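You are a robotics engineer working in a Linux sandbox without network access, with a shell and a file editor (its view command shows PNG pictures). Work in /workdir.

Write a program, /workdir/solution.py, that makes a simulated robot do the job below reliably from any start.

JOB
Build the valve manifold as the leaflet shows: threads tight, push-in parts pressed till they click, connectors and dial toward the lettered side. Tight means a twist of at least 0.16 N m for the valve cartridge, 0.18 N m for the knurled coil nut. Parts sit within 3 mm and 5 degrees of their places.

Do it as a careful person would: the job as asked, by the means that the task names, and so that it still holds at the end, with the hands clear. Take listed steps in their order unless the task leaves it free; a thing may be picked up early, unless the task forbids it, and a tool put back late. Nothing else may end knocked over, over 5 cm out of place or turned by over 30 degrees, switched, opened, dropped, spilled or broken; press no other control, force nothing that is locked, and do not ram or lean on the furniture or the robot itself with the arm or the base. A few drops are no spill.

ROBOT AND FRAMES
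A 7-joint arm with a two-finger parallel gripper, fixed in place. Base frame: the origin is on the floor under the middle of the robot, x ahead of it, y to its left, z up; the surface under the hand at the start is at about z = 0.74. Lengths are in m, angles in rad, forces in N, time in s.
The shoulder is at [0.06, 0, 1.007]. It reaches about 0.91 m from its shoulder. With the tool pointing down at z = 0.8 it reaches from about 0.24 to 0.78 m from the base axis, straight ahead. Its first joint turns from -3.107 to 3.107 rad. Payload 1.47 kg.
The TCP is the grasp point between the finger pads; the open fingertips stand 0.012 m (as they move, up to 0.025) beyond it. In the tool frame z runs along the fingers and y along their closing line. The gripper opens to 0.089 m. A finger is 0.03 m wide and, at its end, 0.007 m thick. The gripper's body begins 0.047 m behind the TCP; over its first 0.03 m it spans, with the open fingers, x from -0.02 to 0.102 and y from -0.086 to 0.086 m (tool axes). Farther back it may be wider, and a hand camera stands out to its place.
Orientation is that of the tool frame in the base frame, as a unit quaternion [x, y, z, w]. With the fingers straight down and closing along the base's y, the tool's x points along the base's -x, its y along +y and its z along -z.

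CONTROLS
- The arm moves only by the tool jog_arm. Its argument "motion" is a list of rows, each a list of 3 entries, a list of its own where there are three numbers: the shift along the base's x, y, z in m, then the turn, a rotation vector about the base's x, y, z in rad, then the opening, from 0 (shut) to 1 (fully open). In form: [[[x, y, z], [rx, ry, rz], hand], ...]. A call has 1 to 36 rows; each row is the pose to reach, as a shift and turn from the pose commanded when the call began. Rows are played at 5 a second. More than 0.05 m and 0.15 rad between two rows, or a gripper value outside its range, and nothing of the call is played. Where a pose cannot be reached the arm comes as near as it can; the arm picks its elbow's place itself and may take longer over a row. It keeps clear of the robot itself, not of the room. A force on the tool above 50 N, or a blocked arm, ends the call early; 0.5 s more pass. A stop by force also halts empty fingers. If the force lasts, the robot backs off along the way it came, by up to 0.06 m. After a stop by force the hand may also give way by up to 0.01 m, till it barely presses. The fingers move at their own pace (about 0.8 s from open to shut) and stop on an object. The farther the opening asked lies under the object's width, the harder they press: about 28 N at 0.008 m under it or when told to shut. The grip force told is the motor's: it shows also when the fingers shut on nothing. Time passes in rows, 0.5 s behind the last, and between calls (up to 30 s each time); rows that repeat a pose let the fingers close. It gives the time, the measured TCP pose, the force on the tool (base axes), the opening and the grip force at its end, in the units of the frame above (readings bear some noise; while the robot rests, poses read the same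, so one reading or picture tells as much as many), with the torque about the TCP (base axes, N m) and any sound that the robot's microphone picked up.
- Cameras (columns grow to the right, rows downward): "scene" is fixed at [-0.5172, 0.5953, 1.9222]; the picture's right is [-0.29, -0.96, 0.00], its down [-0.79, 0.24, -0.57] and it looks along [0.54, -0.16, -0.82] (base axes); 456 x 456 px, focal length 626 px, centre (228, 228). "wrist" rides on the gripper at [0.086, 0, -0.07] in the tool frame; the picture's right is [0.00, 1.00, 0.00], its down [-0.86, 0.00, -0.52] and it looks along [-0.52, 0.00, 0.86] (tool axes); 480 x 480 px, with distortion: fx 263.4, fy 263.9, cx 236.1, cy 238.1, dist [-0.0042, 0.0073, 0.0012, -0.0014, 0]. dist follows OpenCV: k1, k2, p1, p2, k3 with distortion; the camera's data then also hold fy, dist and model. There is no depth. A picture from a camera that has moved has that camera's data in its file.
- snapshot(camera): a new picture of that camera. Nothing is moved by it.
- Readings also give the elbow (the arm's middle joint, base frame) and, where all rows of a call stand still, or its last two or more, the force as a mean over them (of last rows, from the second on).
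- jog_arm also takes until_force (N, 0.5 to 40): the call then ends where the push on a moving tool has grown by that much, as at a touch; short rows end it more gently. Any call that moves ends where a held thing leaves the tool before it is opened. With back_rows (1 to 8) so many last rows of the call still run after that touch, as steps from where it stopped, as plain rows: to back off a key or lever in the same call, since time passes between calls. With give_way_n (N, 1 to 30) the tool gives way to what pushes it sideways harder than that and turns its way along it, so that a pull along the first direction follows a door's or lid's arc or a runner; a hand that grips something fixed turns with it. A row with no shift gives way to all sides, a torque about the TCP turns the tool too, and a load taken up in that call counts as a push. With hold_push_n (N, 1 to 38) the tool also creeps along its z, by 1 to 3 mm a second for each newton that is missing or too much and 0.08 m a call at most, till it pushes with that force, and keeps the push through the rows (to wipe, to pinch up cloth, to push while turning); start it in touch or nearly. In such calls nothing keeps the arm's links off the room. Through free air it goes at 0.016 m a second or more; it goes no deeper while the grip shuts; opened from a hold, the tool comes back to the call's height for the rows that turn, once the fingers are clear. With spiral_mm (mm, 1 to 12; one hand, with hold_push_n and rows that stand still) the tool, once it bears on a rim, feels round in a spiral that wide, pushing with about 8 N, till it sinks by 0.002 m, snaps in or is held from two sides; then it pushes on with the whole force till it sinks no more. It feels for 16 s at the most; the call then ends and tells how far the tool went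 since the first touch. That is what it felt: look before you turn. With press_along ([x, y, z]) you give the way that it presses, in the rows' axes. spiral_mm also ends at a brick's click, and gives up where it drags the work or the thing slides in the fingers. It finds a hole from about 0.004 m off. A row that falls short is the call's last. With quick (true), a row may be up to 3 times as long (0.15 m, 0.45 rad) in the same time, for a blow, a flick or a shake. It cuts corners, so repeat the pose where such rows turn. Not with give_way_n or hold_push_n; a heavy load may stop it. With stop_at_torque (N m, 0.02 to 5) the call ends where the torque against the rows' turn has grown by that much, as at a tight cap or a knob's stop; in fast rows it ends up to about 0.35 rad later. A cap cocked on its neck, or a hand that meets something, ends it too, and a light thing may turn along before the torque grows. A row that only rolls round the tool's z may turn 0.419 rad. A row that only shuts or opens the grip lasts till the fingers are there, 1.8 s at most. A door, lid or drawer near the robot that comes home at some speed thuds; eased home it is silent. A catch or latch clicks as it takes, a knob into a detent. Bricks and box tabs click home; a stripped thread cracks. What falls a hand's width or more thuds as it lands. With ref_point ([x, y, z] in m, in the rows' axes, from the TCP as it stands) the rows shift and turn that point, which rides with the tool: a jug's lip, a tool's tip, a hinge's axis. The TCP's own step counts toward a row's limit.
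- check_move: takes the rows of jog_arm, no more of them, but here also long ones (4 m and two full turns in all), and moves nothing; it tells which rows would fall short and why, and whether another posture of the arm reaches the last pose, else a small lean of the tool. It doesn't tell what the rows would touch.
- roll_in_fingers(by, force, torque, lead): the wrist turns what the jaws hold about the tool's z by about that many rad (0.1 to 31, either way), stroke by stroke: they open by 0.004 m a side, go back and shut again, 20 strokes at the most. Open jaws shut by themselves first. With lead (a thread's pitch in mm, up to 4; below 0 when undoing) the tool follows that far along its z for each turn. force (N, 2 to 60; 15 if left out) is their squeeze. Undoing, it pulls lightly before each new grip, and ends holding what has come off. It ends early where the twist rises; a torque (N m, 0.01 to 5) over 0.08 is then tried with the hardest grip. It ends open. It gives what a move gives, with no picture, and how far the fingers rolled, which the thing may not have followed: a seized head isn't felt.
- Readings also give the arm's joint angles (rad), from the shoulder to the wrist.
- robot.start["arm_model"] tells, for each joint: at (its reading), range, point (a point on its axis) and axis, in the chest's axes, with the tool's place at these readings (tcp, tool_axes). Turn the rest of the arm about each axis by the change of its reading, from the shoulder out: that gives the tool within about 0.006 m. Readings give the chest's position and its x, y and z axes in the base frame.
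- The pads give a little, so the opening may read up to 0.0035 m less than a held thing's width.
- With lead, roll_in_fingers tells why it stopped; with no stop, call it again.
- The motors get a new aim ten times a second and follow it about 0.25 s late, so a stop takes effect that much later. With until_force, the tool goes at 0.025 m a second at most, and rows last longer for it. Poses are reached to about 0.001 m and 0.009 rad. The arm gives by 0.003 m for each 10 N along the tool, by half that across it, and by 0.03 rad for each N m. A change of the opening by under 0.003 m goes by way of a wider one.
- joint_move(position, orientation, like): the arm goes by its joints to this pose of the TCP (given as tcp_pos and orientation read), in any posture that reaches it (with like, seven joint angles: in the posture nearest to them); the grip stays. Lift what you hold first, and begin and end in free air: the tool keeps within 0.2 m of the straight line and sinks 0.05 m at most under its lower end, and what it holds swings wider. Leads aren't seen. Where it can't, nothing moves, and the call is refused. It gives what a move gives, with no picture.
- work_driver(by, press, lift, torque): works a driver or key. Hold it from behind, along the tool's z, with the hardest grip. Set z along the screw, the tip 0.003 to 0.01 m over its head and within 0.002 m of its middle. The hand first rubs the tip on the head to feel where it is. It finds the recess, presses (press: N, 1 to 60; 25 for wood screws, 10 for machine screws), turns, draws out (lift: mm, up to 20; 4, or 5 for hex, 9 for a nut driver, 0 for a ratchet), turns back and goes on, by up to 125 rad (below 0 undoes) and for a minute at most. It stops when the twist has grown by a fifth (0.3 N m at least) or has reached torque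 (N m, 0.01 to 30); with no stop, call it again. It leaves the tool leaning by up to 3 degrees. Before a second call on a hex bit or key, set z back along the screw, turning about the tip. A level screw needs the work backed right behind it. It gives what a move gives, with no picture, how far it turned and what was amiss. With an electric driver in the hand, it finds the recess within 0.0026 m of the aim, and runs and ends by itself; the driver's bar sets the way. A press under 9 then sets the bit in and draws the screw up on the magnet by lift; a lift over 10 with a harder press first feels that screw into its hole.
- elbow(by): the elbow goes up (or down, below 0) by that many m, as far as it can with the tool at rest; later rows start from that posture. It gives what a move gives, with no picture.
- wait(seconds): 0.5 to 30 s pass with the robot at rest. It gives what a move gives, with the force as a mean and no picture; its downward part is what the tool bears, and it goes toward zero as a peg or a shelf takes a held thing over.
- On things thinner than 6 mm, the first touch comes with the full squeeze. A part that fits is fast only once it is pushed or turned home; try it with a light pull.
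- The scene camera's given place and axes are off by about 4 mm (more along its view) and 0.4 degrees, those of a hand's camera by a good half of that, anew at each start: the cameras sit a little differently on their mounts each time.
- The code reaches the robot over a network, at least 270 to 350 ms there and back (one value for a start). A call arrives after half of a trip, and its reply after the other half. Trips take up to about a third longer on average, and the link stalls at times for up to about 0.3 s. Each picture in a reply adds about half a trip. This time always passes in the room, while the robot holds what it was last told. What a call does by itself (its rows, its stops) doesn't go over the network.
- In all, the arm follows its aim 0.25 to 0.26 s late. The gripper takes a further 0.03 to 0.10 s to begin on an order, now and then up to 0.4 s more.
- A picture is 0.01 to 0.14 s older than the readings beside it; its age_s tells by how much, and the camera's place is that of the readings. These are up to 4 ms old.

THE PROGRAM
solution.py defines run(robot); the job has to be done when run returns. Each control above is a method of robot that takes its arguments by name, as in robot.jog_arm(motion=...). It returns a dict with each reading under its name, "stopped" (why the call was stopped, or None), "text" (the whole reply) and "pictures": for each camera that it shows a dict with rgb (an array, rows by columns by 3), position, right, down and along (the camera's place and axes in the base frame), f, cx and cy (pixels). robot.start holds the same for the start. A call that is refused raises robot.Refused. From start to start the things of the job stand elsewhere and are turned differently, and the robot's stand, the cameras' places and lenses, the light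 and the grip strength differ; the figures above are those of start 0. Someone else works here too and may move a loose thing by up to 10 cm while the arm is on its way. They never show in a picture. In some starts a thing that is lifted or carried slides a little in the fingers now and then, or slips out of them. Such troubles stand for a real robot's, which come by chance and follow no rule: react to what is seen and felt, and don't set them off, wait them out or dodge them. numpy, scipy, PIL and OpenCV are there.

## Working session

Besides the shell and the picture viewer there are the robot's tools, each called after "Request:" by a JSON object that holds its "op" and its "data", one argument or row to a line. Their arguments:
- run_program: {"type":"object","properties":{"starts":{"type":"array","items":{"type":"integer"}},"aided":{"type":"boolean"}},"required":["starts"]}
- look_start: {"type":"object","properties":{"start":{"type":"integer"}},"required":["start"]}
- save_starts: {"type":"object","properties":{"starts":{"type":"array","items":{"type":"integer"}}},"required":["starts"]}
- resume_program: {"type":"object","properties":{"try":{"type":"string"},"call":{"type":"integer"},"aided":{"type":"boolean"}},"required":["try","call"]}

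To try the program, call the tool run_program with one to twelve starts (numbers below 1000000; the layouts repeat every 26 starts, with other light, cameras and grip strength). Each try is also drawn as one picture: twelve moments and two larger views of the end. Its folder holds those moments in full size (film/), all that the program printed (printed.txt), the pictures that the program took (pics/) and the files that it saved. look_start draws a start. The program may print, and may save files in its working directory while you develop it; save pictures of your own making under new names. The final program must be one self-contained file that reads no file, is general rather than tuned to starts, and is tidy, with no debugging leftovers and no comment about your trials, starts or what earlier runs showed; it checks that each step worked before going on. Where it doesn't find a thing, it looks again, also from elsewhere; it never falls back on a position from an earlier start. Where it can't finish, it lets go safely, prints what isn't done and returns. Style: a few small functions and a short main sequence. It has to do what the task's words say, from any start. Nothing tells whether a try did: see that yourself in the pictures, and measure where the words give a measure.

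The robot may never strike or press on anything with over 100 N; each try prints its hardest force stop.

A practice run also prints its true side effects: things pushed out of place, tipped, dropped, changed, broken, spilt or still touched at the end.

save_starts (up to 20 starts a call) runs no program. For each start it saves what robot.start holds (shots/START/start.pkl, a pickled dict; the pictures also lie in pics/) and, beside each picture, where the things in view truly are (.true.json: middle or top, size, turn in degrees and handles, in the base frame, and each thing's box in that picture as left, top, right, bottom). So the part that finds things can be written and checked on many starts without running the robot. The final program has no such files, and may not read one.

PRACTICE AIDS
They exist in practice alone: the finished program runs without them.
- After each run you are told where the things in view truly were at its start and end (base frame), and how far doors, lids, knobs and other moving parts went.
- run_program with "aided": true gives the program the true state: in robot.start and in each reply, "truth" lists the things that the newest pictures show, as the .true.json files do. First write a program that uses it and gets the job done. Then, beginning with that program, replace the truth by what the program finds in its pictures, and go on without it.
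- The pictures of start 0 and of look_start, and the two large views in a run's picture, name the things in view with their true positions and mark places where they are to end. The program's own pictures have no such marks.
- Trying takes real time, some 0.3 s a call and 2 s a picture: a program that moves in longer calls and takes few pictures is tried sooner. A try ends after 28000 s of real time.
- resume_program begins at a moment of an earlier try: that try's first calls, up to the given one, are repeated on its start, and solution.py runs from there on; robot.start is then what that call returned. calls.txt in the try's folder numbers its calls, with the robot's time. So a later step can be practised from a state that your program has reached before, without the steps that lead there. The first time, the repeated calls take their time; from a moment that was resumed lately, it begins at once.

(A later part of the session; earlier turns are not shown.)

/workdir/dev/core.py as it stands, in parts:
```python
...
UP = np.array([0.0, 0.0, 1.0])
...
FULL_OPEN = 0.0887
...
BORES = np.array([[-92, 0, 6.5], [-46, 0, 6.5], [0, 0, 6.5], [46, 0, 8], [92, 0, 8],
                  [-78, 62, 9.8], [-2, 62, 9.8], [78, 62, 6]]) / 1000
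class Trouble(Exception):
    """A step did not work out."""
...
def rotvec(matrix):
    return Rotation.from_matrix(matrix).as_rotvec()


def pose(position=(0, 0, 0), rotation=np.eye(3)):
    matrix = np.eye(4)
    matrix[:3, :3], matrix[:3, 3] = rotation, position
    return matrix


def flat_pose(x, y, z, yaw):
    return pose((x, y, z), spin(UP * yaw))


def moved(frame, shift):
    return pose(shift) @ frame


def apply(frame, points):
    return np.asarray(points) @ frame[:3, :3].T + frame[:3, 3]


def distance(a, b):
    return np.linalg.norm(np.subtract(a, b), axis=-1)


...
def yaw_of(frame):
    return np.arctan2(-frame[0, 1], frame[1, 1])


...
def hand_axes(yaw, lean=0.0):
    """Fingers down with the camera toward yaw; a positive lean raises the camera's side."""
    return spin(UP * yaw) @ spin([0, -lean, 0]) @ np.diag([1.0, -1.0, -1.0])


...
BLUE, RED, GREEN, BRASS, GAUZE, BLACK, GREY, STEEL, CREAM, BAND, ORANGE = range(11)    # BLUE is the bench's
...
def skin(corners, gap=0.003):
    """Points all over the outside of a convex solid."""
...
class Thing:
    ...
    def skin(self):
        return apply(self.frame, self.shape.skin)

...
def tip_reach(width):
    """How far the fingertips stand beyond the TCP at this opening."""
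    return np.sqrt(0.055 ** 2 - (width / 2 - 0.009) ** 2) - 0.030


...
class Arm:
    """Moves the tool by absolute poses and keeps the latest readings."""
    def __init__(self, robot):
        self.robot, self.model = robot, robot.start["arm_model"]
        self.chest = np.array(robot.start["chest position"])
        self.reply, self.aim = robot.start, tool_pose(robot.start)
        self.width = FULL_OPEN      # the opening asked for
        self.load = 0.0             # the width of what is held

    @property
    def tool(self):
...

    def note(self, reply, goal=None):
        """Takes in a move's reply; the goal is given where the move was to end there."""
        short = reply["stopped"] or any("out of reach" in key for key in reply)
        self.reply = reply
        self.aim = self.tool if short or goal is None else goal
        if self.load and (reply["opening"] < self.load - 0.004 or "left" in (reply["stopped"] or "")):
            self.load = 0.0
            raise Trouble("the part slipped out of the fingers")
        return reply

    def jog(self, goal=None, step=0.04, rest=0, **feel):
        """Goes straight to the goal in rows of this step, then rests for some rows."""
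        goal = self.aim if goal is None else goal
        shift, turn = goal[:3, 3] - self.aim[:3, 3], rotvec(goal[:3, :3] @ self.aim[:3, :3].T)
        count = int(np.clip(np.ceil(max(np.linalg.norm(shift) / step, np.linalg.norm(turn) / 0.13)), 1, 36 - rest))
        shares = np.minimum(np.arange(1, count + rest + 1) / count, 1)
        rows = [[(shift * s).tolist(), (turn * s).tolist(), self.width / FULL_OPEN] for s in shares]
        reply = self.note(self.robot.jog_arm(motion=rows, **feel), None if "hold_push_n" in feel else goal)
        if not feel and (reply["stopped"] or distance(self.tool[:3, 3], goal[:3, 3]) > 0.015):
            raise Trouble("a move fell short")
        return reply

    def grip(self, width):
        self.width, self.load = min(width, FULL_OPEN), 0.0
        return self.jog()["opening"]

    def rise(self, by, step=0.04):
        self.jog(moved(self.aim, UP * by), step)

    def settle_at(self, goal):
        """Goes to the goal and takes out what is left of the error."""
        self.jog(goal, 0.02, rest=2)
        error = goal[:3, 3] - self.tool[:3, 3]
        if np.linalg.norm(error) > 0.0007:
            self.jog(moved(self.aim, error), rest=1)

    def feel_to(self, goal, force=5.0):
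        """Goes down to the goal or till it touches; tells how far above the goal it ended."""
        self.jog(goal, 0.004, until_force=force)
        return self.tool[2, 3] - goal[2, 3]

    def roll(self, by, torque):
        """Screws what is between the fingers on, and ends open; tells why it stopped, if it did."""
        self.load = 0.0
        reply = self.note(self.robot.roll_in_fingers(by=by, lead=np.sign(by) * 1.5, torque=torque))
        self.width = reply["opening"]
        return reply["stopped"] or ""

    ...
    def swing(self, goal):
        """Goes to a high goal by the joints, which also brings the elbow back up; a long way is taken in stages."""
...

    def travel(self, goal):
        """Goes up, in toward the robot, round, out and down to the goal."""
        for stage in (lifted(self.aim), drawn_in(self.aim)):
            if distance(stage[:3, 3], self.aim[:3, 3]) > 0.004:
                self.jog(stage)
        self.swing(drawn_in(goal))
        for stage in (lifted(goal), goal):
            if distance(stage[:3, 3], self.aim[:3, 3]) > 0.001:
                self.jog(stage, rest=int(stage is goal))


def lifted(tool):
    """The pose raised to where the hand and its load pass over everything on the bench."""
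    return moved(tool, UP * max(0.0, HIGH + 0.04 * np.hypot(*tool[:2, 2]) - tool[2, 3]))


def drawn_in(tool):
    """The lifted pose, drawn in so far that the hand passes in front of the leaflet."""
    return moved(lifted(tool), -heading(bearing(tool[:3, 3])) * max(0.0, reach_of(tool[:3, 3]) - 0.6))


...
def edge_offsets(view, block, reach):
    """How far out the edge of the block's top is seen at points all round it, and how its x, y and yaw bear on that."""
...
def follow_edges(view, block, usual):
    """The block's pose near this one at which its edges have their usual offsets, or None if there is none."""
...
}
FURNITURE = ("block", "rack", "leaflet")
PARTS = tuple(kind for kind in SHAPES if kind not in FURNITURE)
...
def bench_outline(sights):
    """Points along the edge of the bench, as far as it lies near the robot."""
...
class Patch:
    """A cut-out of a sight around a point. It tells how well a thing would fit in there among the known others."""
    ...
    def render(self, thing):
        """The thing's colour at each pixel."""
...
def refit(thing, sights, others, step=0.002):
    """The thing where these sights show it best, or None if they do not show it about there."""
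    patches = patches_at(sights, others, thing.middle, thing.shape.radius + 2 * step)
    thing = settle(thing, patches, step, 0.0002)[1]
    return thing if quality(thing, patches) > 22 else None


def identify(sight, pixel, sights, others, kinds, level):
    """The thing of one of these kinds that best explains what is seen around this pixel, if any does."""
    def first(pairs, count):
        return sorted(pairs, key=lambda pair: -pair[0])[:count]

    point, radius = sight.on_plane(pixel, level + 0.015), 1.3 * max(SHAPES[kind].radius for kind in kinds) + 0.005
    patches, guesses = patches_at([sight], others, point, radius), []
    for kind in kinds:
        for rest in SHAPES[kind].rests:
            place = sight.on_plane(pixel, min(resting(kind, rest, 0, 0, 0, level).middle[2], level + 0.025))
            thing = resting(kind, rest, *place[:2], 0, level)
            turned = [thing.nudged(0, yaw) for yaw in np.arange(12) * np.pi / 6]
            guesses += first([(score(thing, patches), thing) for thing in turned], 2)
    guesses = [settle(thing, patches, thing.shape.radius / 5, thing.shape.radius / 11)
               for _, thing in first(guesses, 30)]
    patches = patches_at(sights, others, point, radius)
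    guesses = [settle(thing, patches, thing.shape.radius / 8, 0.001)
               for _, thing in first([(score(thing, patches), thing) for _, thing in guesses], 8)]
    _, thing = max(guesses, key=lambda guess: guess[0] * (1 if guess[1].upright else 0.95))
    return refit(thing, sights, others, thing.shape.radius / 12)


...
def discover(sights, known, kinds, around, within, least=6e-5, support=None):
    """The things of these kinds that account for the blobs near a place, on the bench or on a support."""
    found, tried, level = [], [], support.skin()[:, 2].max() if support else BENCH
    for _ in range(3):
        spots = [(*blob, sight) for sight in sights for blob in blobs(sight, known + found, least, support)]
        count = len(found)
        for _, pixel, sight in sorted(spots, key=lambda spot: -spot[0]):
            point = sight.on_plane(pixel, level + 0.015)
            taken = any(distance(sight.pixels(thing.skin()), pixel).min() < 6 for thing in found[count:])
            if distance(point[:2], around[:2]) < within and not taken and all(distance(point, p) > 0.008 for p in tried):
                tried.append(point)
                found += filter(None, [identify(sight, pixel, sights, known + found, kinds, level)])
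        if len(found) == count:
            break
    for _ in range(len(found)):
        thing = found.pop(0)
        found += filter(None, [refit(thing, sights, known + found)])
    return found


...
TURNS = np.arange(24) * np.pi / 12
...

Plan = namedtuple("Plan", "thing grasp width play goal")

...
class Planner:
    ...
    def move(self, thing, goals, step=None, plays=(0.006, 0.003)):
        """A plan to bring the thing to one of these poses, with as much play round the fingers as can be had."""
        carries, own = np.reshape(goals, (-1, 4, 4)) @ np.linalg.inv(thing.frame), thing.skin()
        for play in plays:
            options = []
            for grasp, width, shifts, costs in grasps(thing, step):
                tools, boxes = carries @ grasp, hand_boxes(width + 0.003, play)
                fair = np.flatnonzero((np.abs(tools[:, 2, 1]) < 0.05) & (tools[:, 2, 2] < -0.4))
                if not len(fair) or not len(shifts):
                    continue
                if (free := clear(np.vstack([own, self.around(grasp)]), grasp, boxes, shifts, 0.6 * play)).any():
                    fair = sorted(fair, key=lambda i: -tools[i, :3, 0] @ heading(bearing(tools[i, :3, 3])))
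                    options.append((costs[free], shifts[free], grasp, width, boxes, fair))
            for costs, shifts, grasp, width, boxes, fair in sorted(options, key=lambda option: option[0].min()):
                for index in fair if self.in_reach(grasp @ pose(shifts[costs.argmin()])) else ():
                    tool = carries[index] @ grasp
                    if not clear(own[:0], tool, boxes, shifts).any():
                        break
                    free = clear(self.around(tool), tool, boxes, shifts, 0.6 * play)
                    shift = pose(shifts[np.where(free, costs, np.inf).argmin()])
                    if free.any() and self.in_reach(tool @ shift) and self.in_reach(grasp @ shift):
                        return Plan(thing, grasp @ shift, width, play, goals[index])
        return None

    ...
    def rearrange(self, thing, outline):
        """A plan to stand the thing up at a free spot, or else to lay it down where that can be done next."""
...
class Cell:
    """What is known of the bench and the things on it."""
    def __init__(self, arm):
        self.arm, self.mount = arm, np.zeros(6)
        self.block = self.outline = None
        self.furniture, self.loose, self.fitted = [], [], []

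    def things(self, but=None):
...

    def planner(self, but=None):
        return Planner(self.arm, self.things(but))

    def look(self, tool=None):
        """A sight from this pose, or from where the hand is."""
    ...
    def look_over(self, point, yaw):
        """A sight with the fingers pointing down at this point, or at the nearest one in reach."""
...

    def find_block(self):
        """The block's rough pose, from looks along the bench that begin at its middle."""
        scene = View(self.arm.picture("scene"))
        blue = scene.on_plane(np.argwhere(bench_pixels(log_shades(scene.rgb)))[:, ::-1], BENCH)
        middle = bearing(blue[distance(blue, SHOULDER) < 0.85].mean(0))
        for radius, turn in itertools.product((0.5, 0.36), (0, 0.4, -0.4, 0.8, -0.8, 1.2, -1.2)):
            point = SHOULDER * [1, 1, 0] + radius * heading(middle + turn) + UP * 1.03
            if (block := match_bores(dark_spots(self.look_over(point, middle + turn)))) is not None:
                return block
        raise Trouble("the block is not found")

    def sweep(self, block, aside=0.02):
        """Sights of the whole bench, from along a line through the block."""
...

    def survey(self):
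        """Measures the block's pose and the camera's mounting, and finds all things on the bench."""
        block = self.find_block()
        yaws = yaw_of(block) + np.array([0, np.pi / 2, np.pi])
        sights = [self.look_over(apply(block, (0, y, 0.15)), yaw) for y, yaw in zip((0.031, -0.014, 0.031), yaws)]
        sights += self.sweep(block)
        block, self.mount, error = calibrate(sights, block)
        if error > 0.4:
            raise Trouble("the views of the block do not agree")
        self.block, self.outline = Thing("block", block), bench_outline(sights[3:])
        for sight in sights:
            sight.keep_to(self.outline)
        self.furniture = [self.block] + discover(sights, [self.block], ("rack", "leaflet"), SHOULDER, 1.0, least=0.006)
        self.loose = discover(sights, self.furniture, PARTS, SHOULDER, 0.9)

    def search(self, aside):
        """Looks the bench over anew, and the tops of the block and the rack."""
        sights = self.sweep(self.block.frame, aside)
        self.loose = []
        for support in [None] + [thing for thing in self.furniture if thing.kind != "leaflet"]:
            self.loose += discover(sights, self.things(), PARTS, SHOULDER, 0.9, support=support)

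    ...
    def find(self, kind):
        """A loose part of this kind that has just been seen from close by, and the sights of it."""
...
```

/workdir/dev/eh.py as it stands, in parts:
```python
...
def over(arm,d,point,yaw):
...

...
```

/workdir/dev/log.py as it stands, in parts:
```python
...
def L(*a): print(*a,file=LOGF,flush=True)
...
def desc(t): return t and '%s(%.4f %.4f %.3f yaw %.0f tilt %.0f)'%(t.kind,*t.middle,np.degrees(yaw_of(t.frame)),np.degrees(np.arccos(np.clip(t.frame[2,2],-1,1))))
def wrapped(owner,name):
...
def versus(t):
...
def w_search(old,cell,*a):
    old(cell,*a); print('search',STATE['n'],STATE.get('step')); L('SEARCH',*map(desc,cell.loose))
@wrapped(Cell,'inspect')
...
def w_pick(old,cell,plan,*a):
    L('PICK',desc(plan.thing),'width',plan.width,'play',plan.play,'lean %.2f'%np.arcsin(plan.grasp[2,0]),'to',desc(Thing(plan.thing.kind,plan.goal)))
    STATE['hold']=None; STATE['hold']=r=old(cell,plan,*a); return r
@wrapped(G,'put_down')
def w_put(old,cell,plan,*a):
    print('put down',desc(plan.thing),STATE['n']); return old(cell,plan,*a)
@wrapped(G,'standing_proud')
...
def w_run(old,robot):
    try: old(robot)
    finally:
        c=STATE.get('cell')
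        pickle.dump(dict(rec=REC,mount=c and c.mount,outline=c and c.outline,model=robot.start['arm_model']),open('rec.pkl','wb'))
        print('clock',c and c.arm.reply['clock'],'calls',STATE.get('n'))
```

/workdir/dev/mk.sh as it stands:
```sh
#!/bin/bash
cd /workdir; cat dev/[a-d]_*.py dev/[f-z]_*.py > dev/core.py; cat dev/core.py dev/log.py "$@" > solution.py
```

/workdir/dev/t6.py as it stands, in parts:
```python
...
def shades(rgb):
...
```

```bash
cd /workdir; python - <<'E'
import re
def sub(path, old, new):
    s=open(path).read(); assert s.count(old)==1,(path,old,s.count(old)); open(path,'w').write(s.replace(old,new))
p='dev/b_arm.py'
s=open(p).read()
i=s.index("    def note(self"); j=s.index("    def roll(self")
s=s[:i]+'''    def note(self, reply, goal=None):
        """Takes in a move's reply; the goal is given where the move was to end there."""
        short = reply["stopped"] or any("out of reach" in key for key in reply)
        self.reply = reply
        self.aim = self.tool if short or goal is None else goal
        self.clicked |= "snap" in str(reply.get("heard"))
        if self.load and (reply["opening"] < self.load - 0.004 or "left" in (reply["stopped"] or "")):
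            self.load = 0.0
            raise Trouble("the part slipped out of the fingers")
        return reply

    def jog(self, goal, step=0.04, rest=0, **feel):
        """Goes straight to the goal in rows of this step, then rests for some rows."""
        shift, turn = goal[:3, 3] - self.aim[:3, 3], rotvec(goal[:3, :3] @ self.aim[:3, :3].T)
        count = int(np.clip(np.ceil(max(np.linalg.norm(shift) / step, np.linalg.norm(turn) / 0.13)), 1, 36 - rest))
        shares = np.minimum(np.arange(1, count + rest + 1) / count, 1)
        rows = [[(shift * s).tolist(), (turn * s).tolist(), self.width / FULL_OPEN] for s in shares]
        return self.note(self.robot.jog_arm(motion=rows, **feel), None if "hold_push_n" in feel else goal)

    def go(self, goal, step=0.04, rest=0):
        """Goes through free air to the goal, and checks that it got there."""
        for tolerance in (0.0035, 0.015):
            stopped = self.jog(goal, step, rest)["stopped"]
            if stopped and "left" not in stopped:
                break
            if distance(self.tool[:3, 3], goal[:3, 3]) < tolerance:
                return
            self.aim = self.tool
        raise Trouble("a move fell short")

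    def grip(self, width):
        self.width, self.load = min(width, FULL_OPEN), 0.0
        return self.jog(self.aim)["opening"]

    def rise(self, by):
        self.go(moved(self.aim, UP * by), 0.02)

    def above(self, goal):
        return self.tool[2, 3] - goal[2, 3]

    def feel_to(self, goal, force=5.0, step=0.004):
        """Goes to the goal or till it touches; tells how far above the goal it ended."""
        self.jog(goal, step, until_force=force)
        return self.above(goal)

    def sink(self, depth, force):
        """Goes straight down from where the tool is, till it pushes with this force."""
        self.feel_to(pose(self.tool[:3, 3] - UP * depth, self.aim[:3, :3]), force, 0.002)

'''+s[j:]
s=s.replace('''        self.load = 0.0             # the width of what is held
''','''        self.load = 0.0             # the width of what is held
        self.clicked = False
''')
i=s.index("    def travel(self"); j=s.index("\n\ndef lifted")
s=s[:i]+'''    def travel(self, goal):
        """Goes up, in toward the robot, round, out and down to the goal; a goal close by is reached more directly."""
        def through(*stages):
            for stage in stages:
                if np.abs(stage - self.aim).max() > 0.004 and (stage is goal or np.abs(stage - goal).max() > 0.004):
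                    self.go(stage, rest=int(stage is goal))

        gap = distance(goal[:2, 3], self.aim[:2, 3])
        if gap > 0.12 or np.linalg.norm(rotvec(goal[:3, :3] @ self.aim[:3, :3].T)) > 0.3:
            through(lifted(self.aim), drawn_in(self.aim))
            self.swing(drawn_in(goal))
        through(lifted(self.aim), lifted(goal), goal)
'''+s[j:]
s=s.replace('''        gap = distance(goal[:2, 3], self.aim[:2, 3])
        if gap > 0.12 or np.linalg.norm(rotvec(goal[:3, :3] @ self.aim[:3, :3].T)) > 0.3:
''','''        turn = np.linalg.norm(rotvec(goal[:3, :3] @ self.aim[:3, :3].T))
        if distance(goal[:2, 3], self.aim[:2, 3]) > 0.12 or turn > 0.3:
''')
open(p,'w').write(s)

p='dev/d_sight.py'
sub(p,'''FURNITURE = ("block"''','''# Fronts that the outline does not tell: the turn in doubt, the colours of the mark and of what is around it,
# the shade in which they differ, and by how much at least.
FRONTS = {"gauge": (np.pi, CREAM, BLACK, 2, 0.4), "connector": (np.pi / 2, ORANGE, GREY, 0, 0.04)}
FURNITURE = ("block"''')
sub(p,'''def identify(sight''','''def faced(thing, sights):
    """The thing, turned about its own axis if that brings its dial or stripe to where the sights show it."""
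    def contrast(trial, sight):
        labels, shade = Patch(sight, []).render(trial) * sight.evidence.any(2), sight.shades[..., channel]
        return (shade[labels == mark] - np.median(shade[labels == ground]) - least).sum() if ground in labels else 0

    if thing is None or thing.kind not in FRONTS:
        return thing
    turn, mark, ground, channel, least = FRONTS[thing.kind]
    return max(thing, Thing(thing.kind, thing.frame @ flat_pose(0, 0, 0, turn)),
               key=lambda trial: sum(contrast(trial, sight) for sight in sights))


def identify(sight''')
sub(p,'''        found += filter(None, [refit(thing, sights, known + found)])''','''        found += filter(None, [faced(refit(thing, sights, known + found), sights)])''')

p='dev/f_plan.py'
sub(p,'''"thing grasp width play goal")''','''"thing grasp width opening goal")''')
sub(p,'''Plan(thing, grasp @ shift, width, play, goals[index])''','''Plan(thing, grasp @ shift, width, width + 0.003 + 2 * play, goals[index])''')

p='dev/g_cell.py'
sub(p,'''        self.block = self.outline = None
''','''        self.block = self.edges = self.outline = self.held = None
''')
sub(p,'''        self.block, self.outline = Thing("block", block), bench_outline(sights[3:])
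''','''        self.block, self.outline = Thing("block", block), bench_outline(sights[3:])
        self.edges = edge_offsets(sights[1], block, 0.0025)[0]
''')
sub(p,'''        yaws = yaw_of(block) + np.array([0, np.pi / 2, np.pi])
        sights = [self.look_over(apply(block, (0, y, 0.15)), yaw) for y, yaw in zip((0.031, -0.014, 0.031), yaws)]
        sights += self.sweep(block)
''','''        sights = [self.look_at_block(block, turn) for turn in (-np.pi / 2, 0, np.pi / 2)] + self.sweep(block)
''')
sub(p,'''    def find_block(self):''','''    def look_at_block(self, block, turn=0.0):
        """A sight of the block's top, from over its far side if there is no turn."""
        return self.look_over(apply(block, (0, 0.031 - 0.045 * np.cos(turn), 0.15)), yaw_of(block) + np.pi / 2 + turn)

    def find_block(self):''')
sub(p,'''    def search(self, aside):''','''    def follow_block(self):
        """Looks where the block is now, and takes the fitted parts along; gives the move that it has made."""
        start = self.block.frame
        for _ in range(3):
            sight = self.look_at_block(self.block.frame)
            frame = follow_edges(sight, self.block.frame, self.edges)
            block = refit(self.block, [sight], self.furniture[1:], 0.032) if frame is None else Thing("block", frame)
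            if block is None:
                raise Trouble("the block is not found")
            move = block.frame @ np.linalg.inv(self.block.frame)
            self.fitted = [Thing(thing.kind, move @ thing.frame) for thing in self.fitted]
            self.block = self.furniture[0] = block
            if frame is not None:
                break
        return self.block.frame @ np.linalg.inv(start)

    def search(self, aside=0.02):''')
E
cat > dev/h_job.py <<'E'


# ---------------------------------------------------------------- handling parts

def pick(cell, plan, sights):
    """Takes a part by the plan; what the cell notes as held has the grasp as it came out."""
    arm, thing = cell.arm, plan.thing
    arm.travel(moved(plan.grasp, UP * 0.06))
    arm.grip(plan.opening)
    sight, others = cell.look(), cell.things(thing)
    seen = refit(thing, [sight], others)
    if not seen or distance(seen.middle, thing.middle) > 0.004:
        raise Trouble("the part is no longer where it was")
    grasp = moved(plan.grasp, (refit(thing, sights + [sight], others, 0.0008) or seen).middle - thing.middle)
    if arm.feel_to(grasp) > 0.003:
        raise Trouble("something is in the way of the fingers")
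    width = arm.grip(0)
    error = (arm.tool[:3, 3] - grasp[:3, 3]) @ grasp[:3, :3] * [1, 0, 1]     # the fingers centre it along their y
    if abs(width - plan.width) > 0.004 or arm.feel_to(moved(grasp, UP * 0.015), force=12) < -0.005:
        arm.grip(plan.opening)
        raise Trouble("the part does not come with the fingers")
    arm.load, cell.held = width, plan._replace(grasp=plan.grasp @ pose(error))
    cell.loose.remove(thing)


def tool_for(cell, frame):
    """The tool's pose that brings the held part into this one."""
    return frame @ np.linalg.inv(cell.held.thing.frame) @ cell.held.grasp


def put_down(cell, frame):
    """Sets the held part down on the bench in this pose."""
    arm, tool = cell.arm, tool_for(cell, frame)
    arm.travel(moved(tool, UP * 0.025))
    arm.feel_to(moved(tool, -UP * 0.001), force=3)
    arm.grip(cell.held.opening)
    cell.loose.append(Thing(cell.held.thing.kind, frame))
    arm.rise(0.06)


def fetch(cell, step, seats):
    """Takes a part so that it can be brought to one of the seats; stands it up or makes room first if need be."""
    for _ in range(5):
        part, sights = cell.find(step.kind)
        if part.upright and (plan := cell.planner(part).move(part, seats, step)):
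            return pick(cell, plan, sights)
        for thing in sorted(cell.loose, key=lambda other: distance(other.middle, part.middle)):
            if distance(thing.middle, part.middle) > 0.1:
                raise Trouble(f"the fingers cannot get at the {step.kind}")
            if plan := cell.planner(thing).rearrange(thing, cell.outline):
                pick(cell, plan, sights)
                put_down(cell, plan.goal)
                break
    raise Trouble(f"no {step.kind} can be taken")


# ---------------------------------------------------------------- fitting parts

def feel_in(arm, step, seat):
    """Lowers the held part into its place, going on from where a rim leads it and feeling round where it sticks."""
    near = moved(seat, UP * (step.mouth - step.seat + 0.004))
    arm.clicked, spirals = False, 0
    arm.feel_to(near, force=4)
    arm.feel_to(moved(seat, (near - arm.tool)[:3, 3] * [1, 1, 0]), force=4)
    for _ in range(10):
        left = arm.above(seat)
        if arm.clicked or left < step.slack and not step.push:
            return
        arm.sink(left + 0.0005 * step.push, step.push or 6)
        if arm.above(seat) < step.slack:
            return
        if arm.above(seat) > left - 0.0007 and not arm.clicked:
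            if (spirals := spirals + 1) > 2:
                break
            arm.jog(arm.aim, rest=3, hold_push_n=8, spiral_mm=2 + spirals)
    raise Trouble(f"the {step.kind} does not go in")


def upright(tool):
    return hand_axes(yaw_of(tool) + np.pi)


def standing_proud(arm, part, push=3):
    """Pushes on a fitted part's top with the shut fingers; tells how far it then stands too high."""
    top = pose((*part.frame[:2, 3], part.skin()[:, 2].max() + tip_reach(0)), upright(arm.aim))
    arm.rise(top[2, 3] + 0.02 - arm.aim[2, 3])
    arm.grip(0)
    height = arm.feel_to(moved(top, -UP * (0.003 + 0.0004 * push)), push, 0.002)
    arm.rise(0.02)
    return height


def drop_in(arm, step, part, seat, opening):
    """Lets the part fall down its bore, and feels that it is gone."""
    arm.grip(opening)
    arm.go(moved(seat, UP * 0.0035), rest=1)
    if (width := arm.grip(0)) > 0.005:
        arm.load = width
        raise Trouble(f"the {step.kind} sticks in the bore's mouth")


def press_home(arm, step, part, seat, opening):
    """Lets go of a part that has clicked, and presses on the top of one that has not."""
    arm.grip(opening)
    if not arm.clicked and standing_proud(arm, part, push=30) > 0.001 and not arm.clicked:
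        raise Trouble(f"the {step.kind} does not click home")


def screw_home(arm, step, part, seat, opening):
    """Screws the part down till the twist is high enough, and feels that it is down."""
    if arm.above(seat) < 0.002:
        raise Trouble(f"the {step.kind} does not meet its thread")
    for _ in range(6):
        why = arm.roll(25, step.torque)
        slip = re.search(r"about ([\d.]+) N m", why)
        if "rose to the torque" in why or slip and float(slip[1]) >= 0.22:
            if standing_proud(arm, part) < 0.0015:
                return
            arm.grip(opening)
        arm.go(pose(seat[:3, 3] + UP * 0.003, upright(arm.aim)), 0.01)
    raise Trouble(f"the {step.kind} does not get tight")


def slide_on(arm, step, part, seat, opening):
    arm.grip(opening)


def square_up(cell, coil):
    """Turns a coil on its stem till it is square to the block, by gripping the flats of its terminal."""
    arm, tool = cell.arm, pose(apply(coil, (0.035, 0, 0.006 + tip_reach(0.026))), hand_axes(yaw_of(coil) + np.pi))
    arm.travel(moved(tool, UP * 0.06))
    arm.grip(0.046)
    width = arm.feel_to(tool) < 0.003 and arm.grip(0)
    arm.grip(0.046)
    if abs(width - 0.026) > 0.0015:
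        raise Trouble("the coil does not sit square")


# A step's heights are those of the part's foot over the block's top: where it first meets its place (mouth) and
# where it ends or is let go (seat). The fingertips stand at tips over the foot. It is in once it is within slack.
Step = namedtuple("Step", "kind bores finish tips mouth seat slack yaws aside push torque", defaults=(TURNS, 0, 0, 0))
FRONT = -np.pi / 2
STEPS = (
    Step("strainer", (5, 6), drop_in, 0.009, 0, -0.007, 0.002),
    Step("cartridge", (5, 6), screw_home, 0.0195, 0, -0.016, 0.009, torque=0.4),
    Step("poppet", (3, 4), drop_in, 0.011, 0, -0.009, 0.002),
    Step("bung", (3, 4), press_home, 0.0125, 0, -0.0098, 0.002, push=20),
    Step("stopper", (0, 1, 2), press_home, 0.0115, 0, -0.009, 0.002, push=15),
    Step("coil", (5, 6), slide_on, 0.020, 0.060, 0.012, 0.005, [FRONT]),
    Step("nut", (5, 6), screw_home, 0.003, 0.060, 0.0525, 0.012, torque=0.3),
    Step("connector", (5, 6), press_home, 0.008, 0.042, 0.0325, 0.002, [FRONT, -FRONT], -0.0345, push=20),
    Step("gauge", (7,), press_home, 0.034, 0, -0.012, 0.002, [FRONT], push=20),
)


def fit(cell, step, bore):
    """Fetches a part and fits it at this bore."""
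    arm, (x, y, _) = cell.arm, BORES[bore]
    if step.kind in ("nut", "connector"):
        cell.follow_block()
        square_up(cell, cell.block.frame @ flat_pose(x, y, 0.012, FRONT))
    fetch(cell, step, [cell.block.frame @ flat_pose(x, y + step.aside, step.seat, yaw) for yaw in step.yaws])
    part = Thing(step.kind, cell.follow_block() @ cell.held.goal)
    seat = tool_for(cell, part.frame)
    cell.look(moved(seat, UP * (step.mouth - step.seat + 0.025)))
    feel_in(arm, step, seat)
    step.finish(arm, step, part, seat, cell.held.opening)
    if step.finish is not drop_in:
        cell.fitted.append(part)


def recover(cell):
    """Puts back what is held and looks the bench over."""
    arm = cell.arm
    arm.note(arm.robot.wait(seconds=0.5))
    if arm.load:
        put_down(cell, cell.held.thing.frame)
    if cell.furniture:
        cell.search()


def persist(cell, action, *arguments):
    """Does the action, and tries it again after trouble; tells whether it got done."""
    for attempt in range(6):
        try:
            if attempt:
                recover(cell)
            action(cell, *arguments)
            return True
        except (Trouble, cell.arm.robot.Refused) as trouble:
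            print(f"Trouble: {trouble}.")
    return False


def run(robot):
    cell, to_do = Cell(Arm(robot)), [(step, bore) for step in STEPS for bore in step.bores]
    if persist(cell, Cell.survey):
        while to_do and persist(cell, fit, *to_do[0]):
            to_do.pop(0)
    persist(cell, withdraw)
    print("Not fitted: " + ", ".join(step.kind for step, _ in to_do) if to_do else "The manifold is built.")


def withdraw(cell):
    """Puts back what is held and takes the hand away."""
    if cell.arm.load:
        put_down(cell, cell.held.thing.frame)
    cell.arm.rise(max(0.0, 1.0 - cell.arm.aim[2, 3]))
E
python - <<'E'
def sub(path, old, new):
    s=open(path).read(); assert s.count(old)==1,(path,old,s.count(old)); open(path,'w').write(s.replace(old,new))
p='/workdir/dev/log.py'
sub(p,"""'play',plan.play,""","""'play %.3f'%((plan.opening-plan.width-.003)/2),""")
sub(p,"""STATE['hold']=None; STATE['hold']=r=old(cell,plan,*a); return r""","""STATE['hold']=None; old(cell,plan,*a); STATE['hold']=tool_for(cell,np.eye(4))""")
sub(p,"""def w_put(old,cell,plan,*a):
    print('put down',desc(plan.thing),STATE['n']); return old(cell,plan,*a)""","""def w_put(old,cell,frame):
    print('put down',desc(cell.held.thing),STATE['n']); L('PUT',desc(Thing(cell.held.thing.kind,frame))); return old(cell,frame)
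@wrapped(Cell,'follow_block')
def w_follow(old,cell):
    b=cell.block.frame; r=old(cell); rel=np.linalg.inv(b)@cell.block.frame
    L('BLOCK moved %.1f %.1f %.2f'%(*rel[:2,3]*1000,np.degrees(yaw_of(rel))),desc(cell.block),versus(cell.block)); return r""")
sub(p,"""print('search',STATE['n'],STATE.get('step')); L""","""L""")
E
dev/mk.sh; python -c "import ast;ast.parse(open('/workdir/solution.py').read())"; grep -n "settle_at\|\.play\|arm\.jog(" dev/core.py
```

```text
1086:            arm.jog(arm.aim, rest=3, hold_push_n=8, spiral_mm=2 + spirals)
```

```bash
cd /workdir; python - <<'E'
def sub(path, old, new):
    s=open(path).read(); assert s.count(old)==1,(path,old,s.count(old)); open(path,'w').write(s.replace(old,new))
sub('dev/h_job.py','''    arm.travel(moved(plan.grasp, UP * 0.06))
    arm.grip(plan.opening)
    sight, others = cell.look(), cell.things(thing)
''','''    arm.grip(plan.opening)
    sight, others = cell.look(moved(plan.grasp, UP * 0.06)), cell.things(thing)
''')
sub('dev/log.py',"""print('clock',c and c.arm.reply['clock'],'calls',STATE.get('n'))""","""import resource; print('clock',c and c.arm.reply['clock'],'calls',STATE.get('n'),'MB',resource.getrusage(0).ru_maxrss//1000,'cpu %.0f'%time.process_time())""")
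E
dev/mk.sh; free -m
```

```text
               total        used        free      shared  buff/cache   available
Mem:            3987         281        3630          13         294        3705
Swap:              0           0           0
```

Request:
{"op": "run_program", "data": {
  "starts": [104,106,107,109,110,112],
  "aided": true
}}

```text
start 104: the program ran to its end; ended at 1114 s after 443 calls; force stops 5, the hardest at 58 N; side effects: none; picture: runs/017_start104/film.png
truly, at the start (base frame, m): gauze strainer middle [0.45, 0.144, 0.749], turned -8.0 degrees; solenoid coil middle [0.469, 0.493, 0.76], turned 174.0 degrees; gauze strainer middle [0.095, 0.411, 0.749], turned -5.0 degrees; solenoid coil middle [0.274, 0.316, 0.76], turned 63.0 degrees; steel poppet middle [0.009, 0.516, 0.751], turned 146.0 degrees; steel poppet middle [0.182, 0.382, 0.751], turned -1.0 degrees; valve cartridge middle [0.108, 0.768, 0.778], turned -30.0 degrees; knurled coil nut middle [0.618, 0.091, 0.747], turned -61.0 degrees; coil connector middle [0.492, 0.303, 0.757], turned 9.0 degrees; valve cartridge middle [0.231, 0.682, 0.751], turned 128.0 degrees; knurled coil nut middle [0.316, 0.198, 0.747], turned -139.0 degrees; coil connector middle [0.244, 0.227, 0.757], turned -138.0 degrees; brass bung middle [0.172, 0.706, 0.752], turned -110.0 degrees; brass bung middle [-0.071, 0.628, 0.752], turned -120.0 degrees; red dust stopper middle [0.071, 0.514, 0.751], turned 91.0 degrees; red dust stopper middle [0.055, 0.448, 0.751], turned -68.0 degrees
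truly, at the end (base frame, m): solenoid coil middle [0.469, 0.493, 0.76], turned 174.0 degrees; solenoid coil middle [0.274, 0.316, 0.76], turned 63.0 degrees; steel poppet middle [0.009, 0.516, 0.751], turned 146.0 degrees; steel poppet middle [0.182, 0.382, 0.751], turned -1.0 degrees; valve cartridge middle [0.286, 0.51, 0.804], turned -59.0 degrees; knurled coil nut middle [0.618, 0.091, 0.747], turned -61.0 degrees; coil connector middle [0.492, 0.303, 0.757], turned 9.0 degrees; valve cartridge middle [0.453, 0.084, 0.778], turned -16.0 degrees; knurled coil nut middle [0.316, 0.198, 0.747], turned -139.0 degrees; coil connector middle [0.244, 0.227, 0.757], turned -138.0 degrees; brass bung middle [0.172, 0.706, 0.752], turned -110.0 degrees; brass bung middle [-0.071, 0.628, 0.752], turned -120.0 degrees; red dust stopper middle [0.071, 0.514, 0.751], turned 91.0 degrees; red dust stopper middle [0.055, 0.448, 0.751], turned -68.0 degrees; red dust stopper middle [0.247, 0.619, 0.751], turned -48.0 degrees; small pressure gauge middle [0.305, 0.605, 0.773], turned -108.0 degrees
put down cartridge(0.1084 0.7674 0.778 yaw 149 tilt 0) 97
cartridge 5 # 171 Trouble: the cartridge does not get tight.
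put down cartridge(0.2313 0.6814 0.751 yaw -37 tilt 99) 208
put down cartridge(0.4616 0.1610 0.751 yaw -165 tilt 99) 233
cartridge 5 # 263 Trouble: a move fell short.
put down cartridge(0.4594 0.0816 0.778 yaw 44 tilt 0) 264
cartridge 5 # 306 Trouble: a move fell short.
put down cartridge(0.4579 0.0827 0.778 yaw -76 tilt 0) 307
cartridge 5 # 349 Trouble: a move fell short.
put down cartridge(0.4564 0.0837 0.778 yaw -80 tilt 0) 350
cartridge 5 # 393 Trouble: a move fell short.
put down cartridge(0.4571 0.0846 0.778 yaw -82 tilt 0) 394
cartridge 5 # 436 Trouble: a move fell short.
put down cartridge(0.4558 0.0837 0.778 yaw -17 tilt 0) 436
Not fitted: cartridge, cartridge, poppet, poppet, bung, bung, stopper, stopper, stopper, coil, coil, nut, nut, connector, connector, gauge
clock 1113.6 calls 443 MB 255 cpu 276

start 106: the program ran to its end; ended at 844 s after 312 calls; force stops 0; side effects: none; picture: runs/017_start106/film.png
truly, at the start (base frame, m): gauze strainer middle [0.552, -0.272, 0.749], turned 109.0 degrees; solenoid coil middle [0.375, -0.094, 0.76], turned 76.0 degrees; gauze strainer middle [0.288, -0.088, 0.749], turned -60.0 degrees; solenoid coil middle [0.602, -0.001, 0.76], turned 36.0 degrees; steel poppet middle [0.574, 0.362, 0.751], turned -52.0 degrees; steel poppet middle [0.62, 0.186, 0.751], turned -105.0 degrees; valve cartridge middle [0.41, 0.111, 0.751], turned -179.0 degrees; knurled coil nut middle [0.452, -0.294, 0.747], turned -7.0 degrees; coil connector middle [0.375, -0.164, 0.757], turned -64.0 degrees; valve cartridge middle [0.369, 0.001, 0.778], turned 57.0 degrees; knurled coil nut middle [0.329, -0.25, 0.747], turned -125.0 degrees; coil connector middle [0.427, -0.172, 0.757], turned 74.0 degrees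; brass bung middle [0.351, 0.469, 0.752], turned 87.0 degrees; brass bung middle [0.314, 0.323, 0.752], turned -76.0 degrees; red dust stopper middle [0.607, 0.285, 0.751], turned -165.0 degrees; red dust stopper middle [0.354, 0.148, 0.751], turned 30.0 degrees
truly, at the end (base frame, m): solenoid coil middle [0.375, -0.094, 0.76], turned 76.0 degrees; gauze strainer middle [0.512, 0.033, 0.755], turned -10.0 degrees; solenoid coil middle [0.602, -0.001, 0.76], turned 36.0 degrees; steel poppet middle [0.574, 0.362, 0.751], turned -52.0 degrees; steel poppet middle [0.62, 0.186, 0.751], turned -105.0 degrees; valve cartridge middle [0.41, 0.111, 0.751], turned -179.0 degrees; knurled coil nut middle [0.452, -0.294, 0.747], turned -7.0 degrees; coil connector middle [0.375, -0.164, 0.757], turned -64.0 degrees; valve cartridge middle [0.513, 0.108, 0.804], turned 74.0 degrees; knurled coil nut middle [0.329, -0.25, 0.747], turned -125.0 degrees; coil connector middle [0.427, -0.172, 0.757], turned 74.0 degrees; brass bung middle [0.351, 0.469, 0.752], turned 87.0 degrees; brass bung middle [0.314, 0.323, 0.752], turned -76.0 degrees; red dust stopper middle [0.607, 0.285, 0.751], turned -165.0 degrees; red dust stopper middle [0.354, 0.148, 0.751], turned 30.0 degrees; red dust stopper middle [0.364, 0.505, 0.751], turned 161.0 degrees
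put down strainer(0.2878 -0.0879 0.749 yaw 49 tilt 0) 39
cartridge 5 # 161 Trouble: the cartridge does not get tight.
cartridge 5 # 191 Trouble: something is in the way of the fingers.
cartridge 5 # 221 Trouble: something is in the way of the fingers.
cartridge 5 # 251 Trouble: something is in the way of the fingers.
cartridge 5 # 281 Trouble: something is in the way of the fingers.
cartridge 5 # 311 Trouble: something is in the way of the fingers.
Not fitted: cartridge, cartridge, poppet, poppet, bung, bung, stopper, stopper, stopper, coil, coil, nut, nut, connector, connector, gauge
clock 844.0 calls 312 MB 255 cpu 251

start 107: the program ran to its end; ended at 1433 s after 509 calls; force stops 1, the hardest at 56 N; side effects: none; picture: runs/017_start107/film.png
truly, at the start (base frame, m): gauze strainer middle [0.529, -0.111, 0.749], turned -64.0 degrees; solenoid coil middle [0.525, -0.187, 0.76], turned -131.0 degrees; gauze strainer middle [0.606, -0.127, 0.749], turned 161.0 degrees; solenoid coil middle [0.602, 0.011, 0.76], turned -71.0 degrees; steel poppet middle [0.352, 0.413, 0.751], turned 154.0 degrees; steel poppet middle [0.546, 0.505, 0.751], turned 26.0 degrees; valve cartridge middle [0.455, 0.612, 0.778], turned -34.0 degrees; knurled coil nut middle [0.382, -0.336, 0.747], turned -141.0 degrees; coil connector middle [0.309, 0.002, 0.757], turned 151.0 degrees; valve cartridge middle [0.382, 0.008, 0.778], turned 110.0 degrees; knurled coil nut middle [0.306, -0.294, 0.747], turned -131.0 degrees; coil connector middle [0.374, -0.181, 0.757], turned 170.0 degrees; brass bung middle [0.564, 0.165, 0.752], turned 10.0 degrees; brass bung middle [0.359, -0.05, 0.752], turned 27.0 degrees; red dust stopper middle [0.535, 0.452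, 0.751], turned 5.0 degrees; red dust stopper middle [0.28, 0.203, 0.751], turned 145.0 degrees
truly, at the end (base frame, m): solenoid coil middle [0.525, -0.187, 0.76], turned -131.0 degrees; gauze strainer middle [0.506, 0.077, 0.755], turned -172.0 degrees; solenoid coil middle [0.602, 0.011, 0.76], turned -71.0 degrees; steel poppet middle [0.352, 0.413, 0.751], turned 154.0 degrees; steel poppet middle [0.546, 0.505, 0.751], turned 26.0 degrees; valve cartridge middle [0.413, 0.083, 0.777], turned 121.0 degrees; knurled coil nut middle [0.382, -0.336, 0.747], turned -141.0 degrees; coil connector middle [0.309, 0.002, 0.757], turned 151.0 degrees; valve cartridge middle [0.503, 0.153, 0.804], turned 137.0 degrees; knurled coil nut middle [0.306, -0.294, 0.747], turned -131.0 degrees; coil connector middle [0.374, -0.181, 0.757], turned 170.0 degrees; brass bung middle [0.564, 0.165, 0.752], turned 10.0 degrees; brass bung middle [0.359, -0.05, 0.752], turned 27.0 degrees; red dust stopper middle [0.535, 0.452, 0.751], turned 5.0 degrees; red dust stopper middle [0.28, 0.203, 0.751], turned 145.0 degrees; red dust stopper middle [0.538, 0.377, 0.75], turned -82.0 degrees
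cartridge 5 # 138 Trouble: the cartridge does not get tight.
put down cartridge(0.4558 0.6117 0.778 yaw 84 tilt 0) 175
cartridge 5 # 206 Trouble: a move fell short.
put down cartridge(0.4809 -0.4202 0.778 yaw 81 tilt 0) 207
cartridge 5 # 252 Trouble: the part slipped out of the fingers.
cartridge 5 # 361 Trouble: no cartridge is found.
cartridge 5 # 478 Trouble: no cartridge is found.
cartridge 5 # 508 Trouble: the part is no longer where it was.
Not fitted: cartridge, cartridge, poppet, poppet, bung, bung, stopper, stopper, stopper, coil, coil, nut, nut, connector, connector, gauge
clock 1432.3 calls 509 MB 255 cpu 777

start 109: the program ran to its end; ended at 1675 s after 593 calls; force stops 1, the hardest at 52 N; side effects: manifold gauge on the floor; picture: runs/017_start109/film.png
truly, at the start (base frame, m): gauze strainer middle [0.726, -0.072, 0.749], turned -15.0 degrees; solenoid coil middle [0.702, 0.005, 0.76], turned 89.0 degrees; gauze strainer middle [0.675, -0.052, 0.749], turned 12.0 degrees; solenoid coil middle [0.66, -0.163, 0.76], turned -105.0 degrees; steel poppet middle [0.474, 0.021, 0.751], turned -26.0 degrees; steel poppet middle [0.418, 0.441, 0.751], turned -26.0 degrees; valve cartridge middle [0.398, 0.304, 0.778], turned 68.0 degrees; knurled coil nut middle [0.425, -0.173, 0.747], turned 77.0 degrees; coil connector middle [0.518, -0.11, 0.757], turned 171.0 degrees; valve cartridge middle [0.743, 0.191, 0.778], turned 34.0 degrees; knurled coil nut middle [0.756, -0.272, 0.747], turned -21.0 degrees; coil connector middle [0.404, -0.312, 0.757], turned 104.0 degrees; brass bung middle [0.434, 0.511, 0.752], turned 22.0 degrees; brass bung middle [0.663, 0.261, 0.752], turned -56.0 degrees; red dust stopper middle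 [0.477, 0.471, 0.751], turned 29.0 degrees; red dust stopper middle [0.476, 0.271, 0.751], turned -39.0 degrees
truly, at the end (base frame, m): gauze strainer middle [0.61, 0.084, 0.755], turned 33.0 degrees; solenoid coil middle [0.702, 0.005, 0.76], turned 89.0 degrees; solenoid coil middle [0.66, -0.163, 0.76], turned -105.0 degrees; steel poppet middle [0.474, 0.021, 0.751], turned -26.0 degrees; steel poppet middle [0.424, 0.458, 0.747], turned -21.0 degrees; valve cartridge middle [0.555, 0.144, 0.793], turned -104.0 degrees; knurled coil nut middle [0.425, -0.173, 0.747], turned 77.0 degrees; coil connector middle [0.518, -0.11, 0.757], turned 171.0 degrees; valve cartridge middle [0.609, 0.16, 0.804], turned 76.0 degrees; knurled coil nut middle [0.756, -0.272, 0.747], turned -21.0 degrees; coil connector middle [0.404, -0.312, 0.757], turned 104.0 degrees; brass bung middle [0.434, 0.511, 0.752], turned 22.0 degrees; brass bung middle [0.663, 0.261, 0.752], turned -56.0 degrees; red dust stopper middle [0.477, 0.471, 0.751], turned 29.0 degrees; red dust stopper middle [0.476, 0.271, 0.751], turned -39.0 degrees; red dust stopper middle [0.453, 0.073, 0.751], turned 174.0 degrees
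put down cartridge(0.7427 0.1909 0.778 yaw 38 tilt 0) 105
cartridge 5 # 180 Trouble: the cartridge does not get tight.
cartridge 5 # 222 Trouble: a move fell short.
put down cartridge(0.3977 0.3041 0.778 yaw 68 tilt 0) 223
put down cartridge(0.4203 0.3338 0.751 yaw 162 tilt 99) 265
put down cartridge(0.5672 -0.2532 0.751 yaw -75 tilt 99) 296
put down cartridge(0.5593 -0.2801 0.751 yaw -14 tilt 99) 319
cartridge 5 # 349 Trouble: a move fell short.
put down cartridge(0.4407 0.1795 0.778 yaw -0 tilt 0) 350
put down cartridge(0.4893 0.1825 0.751 yaw -89 tilt 99) 392
put down cartridge(0.5397 -0.2599 0.751 yaw 153 tilt 99) 416
cartridge 5 # 446 Trouble: a move fell short.
put down cartridge(0.4392 -0.0596 0.778 yaw 139 tilt 0) 447
cartridge 5 # 516 Trouble: the cartridge does not get tight.
cartridge 5 # 592 Trouble: the part is no longer where it was.
Not fitted: cartridge, cartridge, poppet, poppet, bung, bung, stopper, stopper, stopper, coil, coil, nut, nut, connector, connector, gauge
clock 1674.8 calls 593 MB 255 cpu 373

start 110: the program ran to its end; ended at 1587 s after 659 calls; force stops 0; side effects: cartridge0 is still touched; picture: runs/017_start110/film.png
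truly, at the start (base frame, m): gauze strainer middle [0.509, 0.417, 0.749], turned 97.0 degrees; solenoid coil middle [0.312, 0.279, 0.76], turned 28.0 degrees; gauze strainer middle [0.504, 0.282, 0.749], turned 179.0 degrees; solenoid coil middle [0.453, 0.458, 0.76], turned 120.0 degrees; steel poppet middle [0.221, 0.415, 0.751], turned 167.0 degrees; steel poppet middle [0.113, 0.339, 0.751], turned 133.0 degrees; valve cartridge middle [-0.031, 0.588, 0.778], turned 93.0 degrees; knurled coil nut middle [0.545, 0.078, 0.747], turned -67.0 degrees; coil connector middle [0.572, 0.306, 0.757], turned 117.0 degrees; valve cartridge middle [0.252, 0.711, 0.778], turned -66.0 degrees; knurled coil nut middle [0.367, 0.21, 0.747], turned 13.0 degrees; coil connector middle [0.397, 0.157, 0.757], turned 147.0 degrees; brass bung middle [0.235, 0.315, 0.752], turned 149.0 degrees; brass bung middle [0.345, 0.621, 0.752], turned -76.0 degrees; red dust stopper middle [0.098, 0.443, 0.751], turned 24.0 degrees; red dust stopper middle [0.219, 0.369, 0.751], turned -24.0 degrees
truly, at the end (base frame, m): solenoid coil middle [0.312, 0.279, 0.76], turned 28.0 degrees; solenoid coil middle [0.453, 0.458, 0.76], turned 120.0 degrees; valve cartridge middle [0.634, 0.138, 0.997], turned -164.0 degrees; knurled coil nut middle [0.545, 0.078, 0.747], turned -67.0 degrees; coil connector middle [0.572, 0.306, 0.757], turned 117.0 degrees; knurled coil nut middle [0.367, 0.21, 0.747], turned 13.0 degrees; coil connector middle [0.397, 0.157, 0.757], turned 147.0 degrees; brass bung middle [0.235, 0.315, 0.752], turned 149.0 degrees; brass bung middle [0.345, 0.621, 0.752], turned -76.0 degrees; red dust stopper middle [0.339, 0.534, 0.751], turned 38.0 degrees; small pressure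 gauge middle [-0.054, 0.714, 0.751], turned -135.0 degrees
strainer 6 # 72 Trouble: the part does not come with the fingers.
put down cartridge(0.2528 0.7113 0.778 yaw 116 tilt 0) 136
cartridge 5 # 210 Trouble: the cartridge does not get tight.
cartridge 5 # 252 Trouble: a move fell short.
put down cartridge(-0.0306 0.5890 0.778 yaw 30 tilt 0) 253
cartridge 5 # 313 Trouble: the part does not come with the fingers.
put down cartridge(-0.0201 0.6603 0.751 yaw -13 tilt 99) 365
put down cartridge(0.6225 0.1814 0.751 yaw -175 tilt 99) 390
cartridge 5 # 420 Trouble: a move fell short.
put down cartridge(0.4605 0.0804 0.778 yaw -137 tilt 0) 421
put down cartridge(0.5196 0.0515 0.751 yaw -112 tilt 99) 458
put down cartridge(0.6199 -0.0396 0.751 yaw -175 tilt 99) 481
cartridge 5 # 506 Trouble: the part slipped out of the fingers.
cartridge 5 # 658 Trouble: no cartridge is found.
Not fitted: cartridge, cartridge, poppet, poppet, bung, bung, stopper, stopper, stopper, coil, coil, nut, nut, connector, connector, gauge
clock 1586.4 calls 659 MB 255 cpu 604

start 112: the program ran to its end; ended at 1182 s after 480 calls; force stops 1, the hardest at 52 N; side effects: none; picture: runs/017_start112/film.png
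truly, at the start (base frame, m): gauze strainer middle [0.401, 0.108, 0.749], turned 40.0 degrees; solenoid coil middle [0.398, 0.515, 0.76], turned -34.0 degrees; gauze strainer middle [0.376, 0.24, 0.749], turned 31.0 degrees; solenoid coil middle [0.691, 0.114, 0.76], turned 131.0 degrees; steel poppet middle [0.269, 0.213, 0.751], turned -126.0 degrees; steel poppet middle [0.141, 0.718, 0.751], turned 84.0 degrees; valve cartridge middle [0.216, 0.364, 0.778], turned 136.0 degrees; knurled coil nut middle [0.702, 0.027, 0.747], turned -170.0 degrees; coil connector middle [0.623, 0.156, 0.757], turned 174.0 degrees; valve cartridge middle [0.0, 0.53, 0.778], turned 43.0 degrees; knurled coil nut middle [0.482, 0.202, 0.747], turned -129.0 degrees; coil connector middle [0.563, -0.052, 0.757], turned 88.0 degrees; brass bung middle [0.06, 0.668, 0.752], turned 168.0 degrees; brass bung middle [0.001, 0.612, 0.752], turned -107.0 degrees; red dust stopper middle [0.236, 0.615, 0.751], turned -126.0 degrees; red dust stopper middle [0.245, 0.297, 0.751], turned 76.0 degrees
truly, at the end (base frame, m): solenoid coil middle [0.398, 0.515, 0.76], turned -34.0 degrees; solenoid coil middle [0.691, 0.114, 0.76], turned 131.0 degrees; steel poppet middle [0.269, 0.213, 0.751], turned -126.0 degrees; valve cartridge middle [0.343, 0.422, 0.804], turned 125.0 degrees; knurled coil nut middle [0.702, 0.027, 0.747], turned -170.0 degrees; coil connector middle [0.623, 0.156, 0.757], turned 174.0 degrees; valve cartridge middle [0.537, 0.099, 0.751], turned 118.0 degrees; knurled coil nut middle [0.482, 0.202, 0.747], turned -129.0 degrees; coil connector middle [0.563, -0.052, 0.757], turned 88.0 degrees; brass bung middle [0.06, 0.668, 0.752], turned 168.0 degrees; brass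 bung middle [0.002, 0.613, 0.752], turned -111.0 degrees; red dust stopper middle [0.236, 0.615, 0.751], turned -126.0 degrees; red dust stopper middle [0.245, 0.297, 0.751], turned 76.0 degrees; red dust stopper middle [0.197, 0.667, 0.751], turned -84.0 degrees; small pressure gauge middle [0.108, 0.49, 0.773], turned -72.0 degrees; machined manifold block middle [0.385, 0.351, 0.761], turned -40.0 degrees
strainer 5 # 40 Trouble: the part does not come with the fingers.
cartridge 5 # 184 Trouble: the cartridge does not get tight.
cartridge 5 # 227 Trouble: a move fell short.
put down cartridge(0.0000 0.5300 0.778 yaw -17 tilt 0) 228
cartridge 5 # 271 Trouble: a move fell short.
put down cartridge(0.0002 0.5272 0.778 yaw 42 tilt 0) 272
cartridge 5 # 325 Trouble: the cartridge does not meet its thread.
put down cartridge(-0.0000 0.5226 0.778 yaw 36 tilt 0) 326
put down cartridge(-0.0036 0.5766 0.751 yaw 23 tilt 99) 380
put down cartridge(0.4812 0.0604 0.751 yaw 1 tilt 99) 407
cartridge 5 # 438 Trouble: a move fell short.
put down cartridge(0.4791 0.0600 0.778 yaw -25 tilt 0) 439
cartridge 5 # 478 Trouble: something is in the way of the fingers.
Not fitted: cartridge, cartridge, poppet, poppet, bung, bung, stopper, stopper, stopper, coil, coil, nut, nut, connector, connector, gauge
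clock 1181.4 calls 480 MB 255 cpu 316
```

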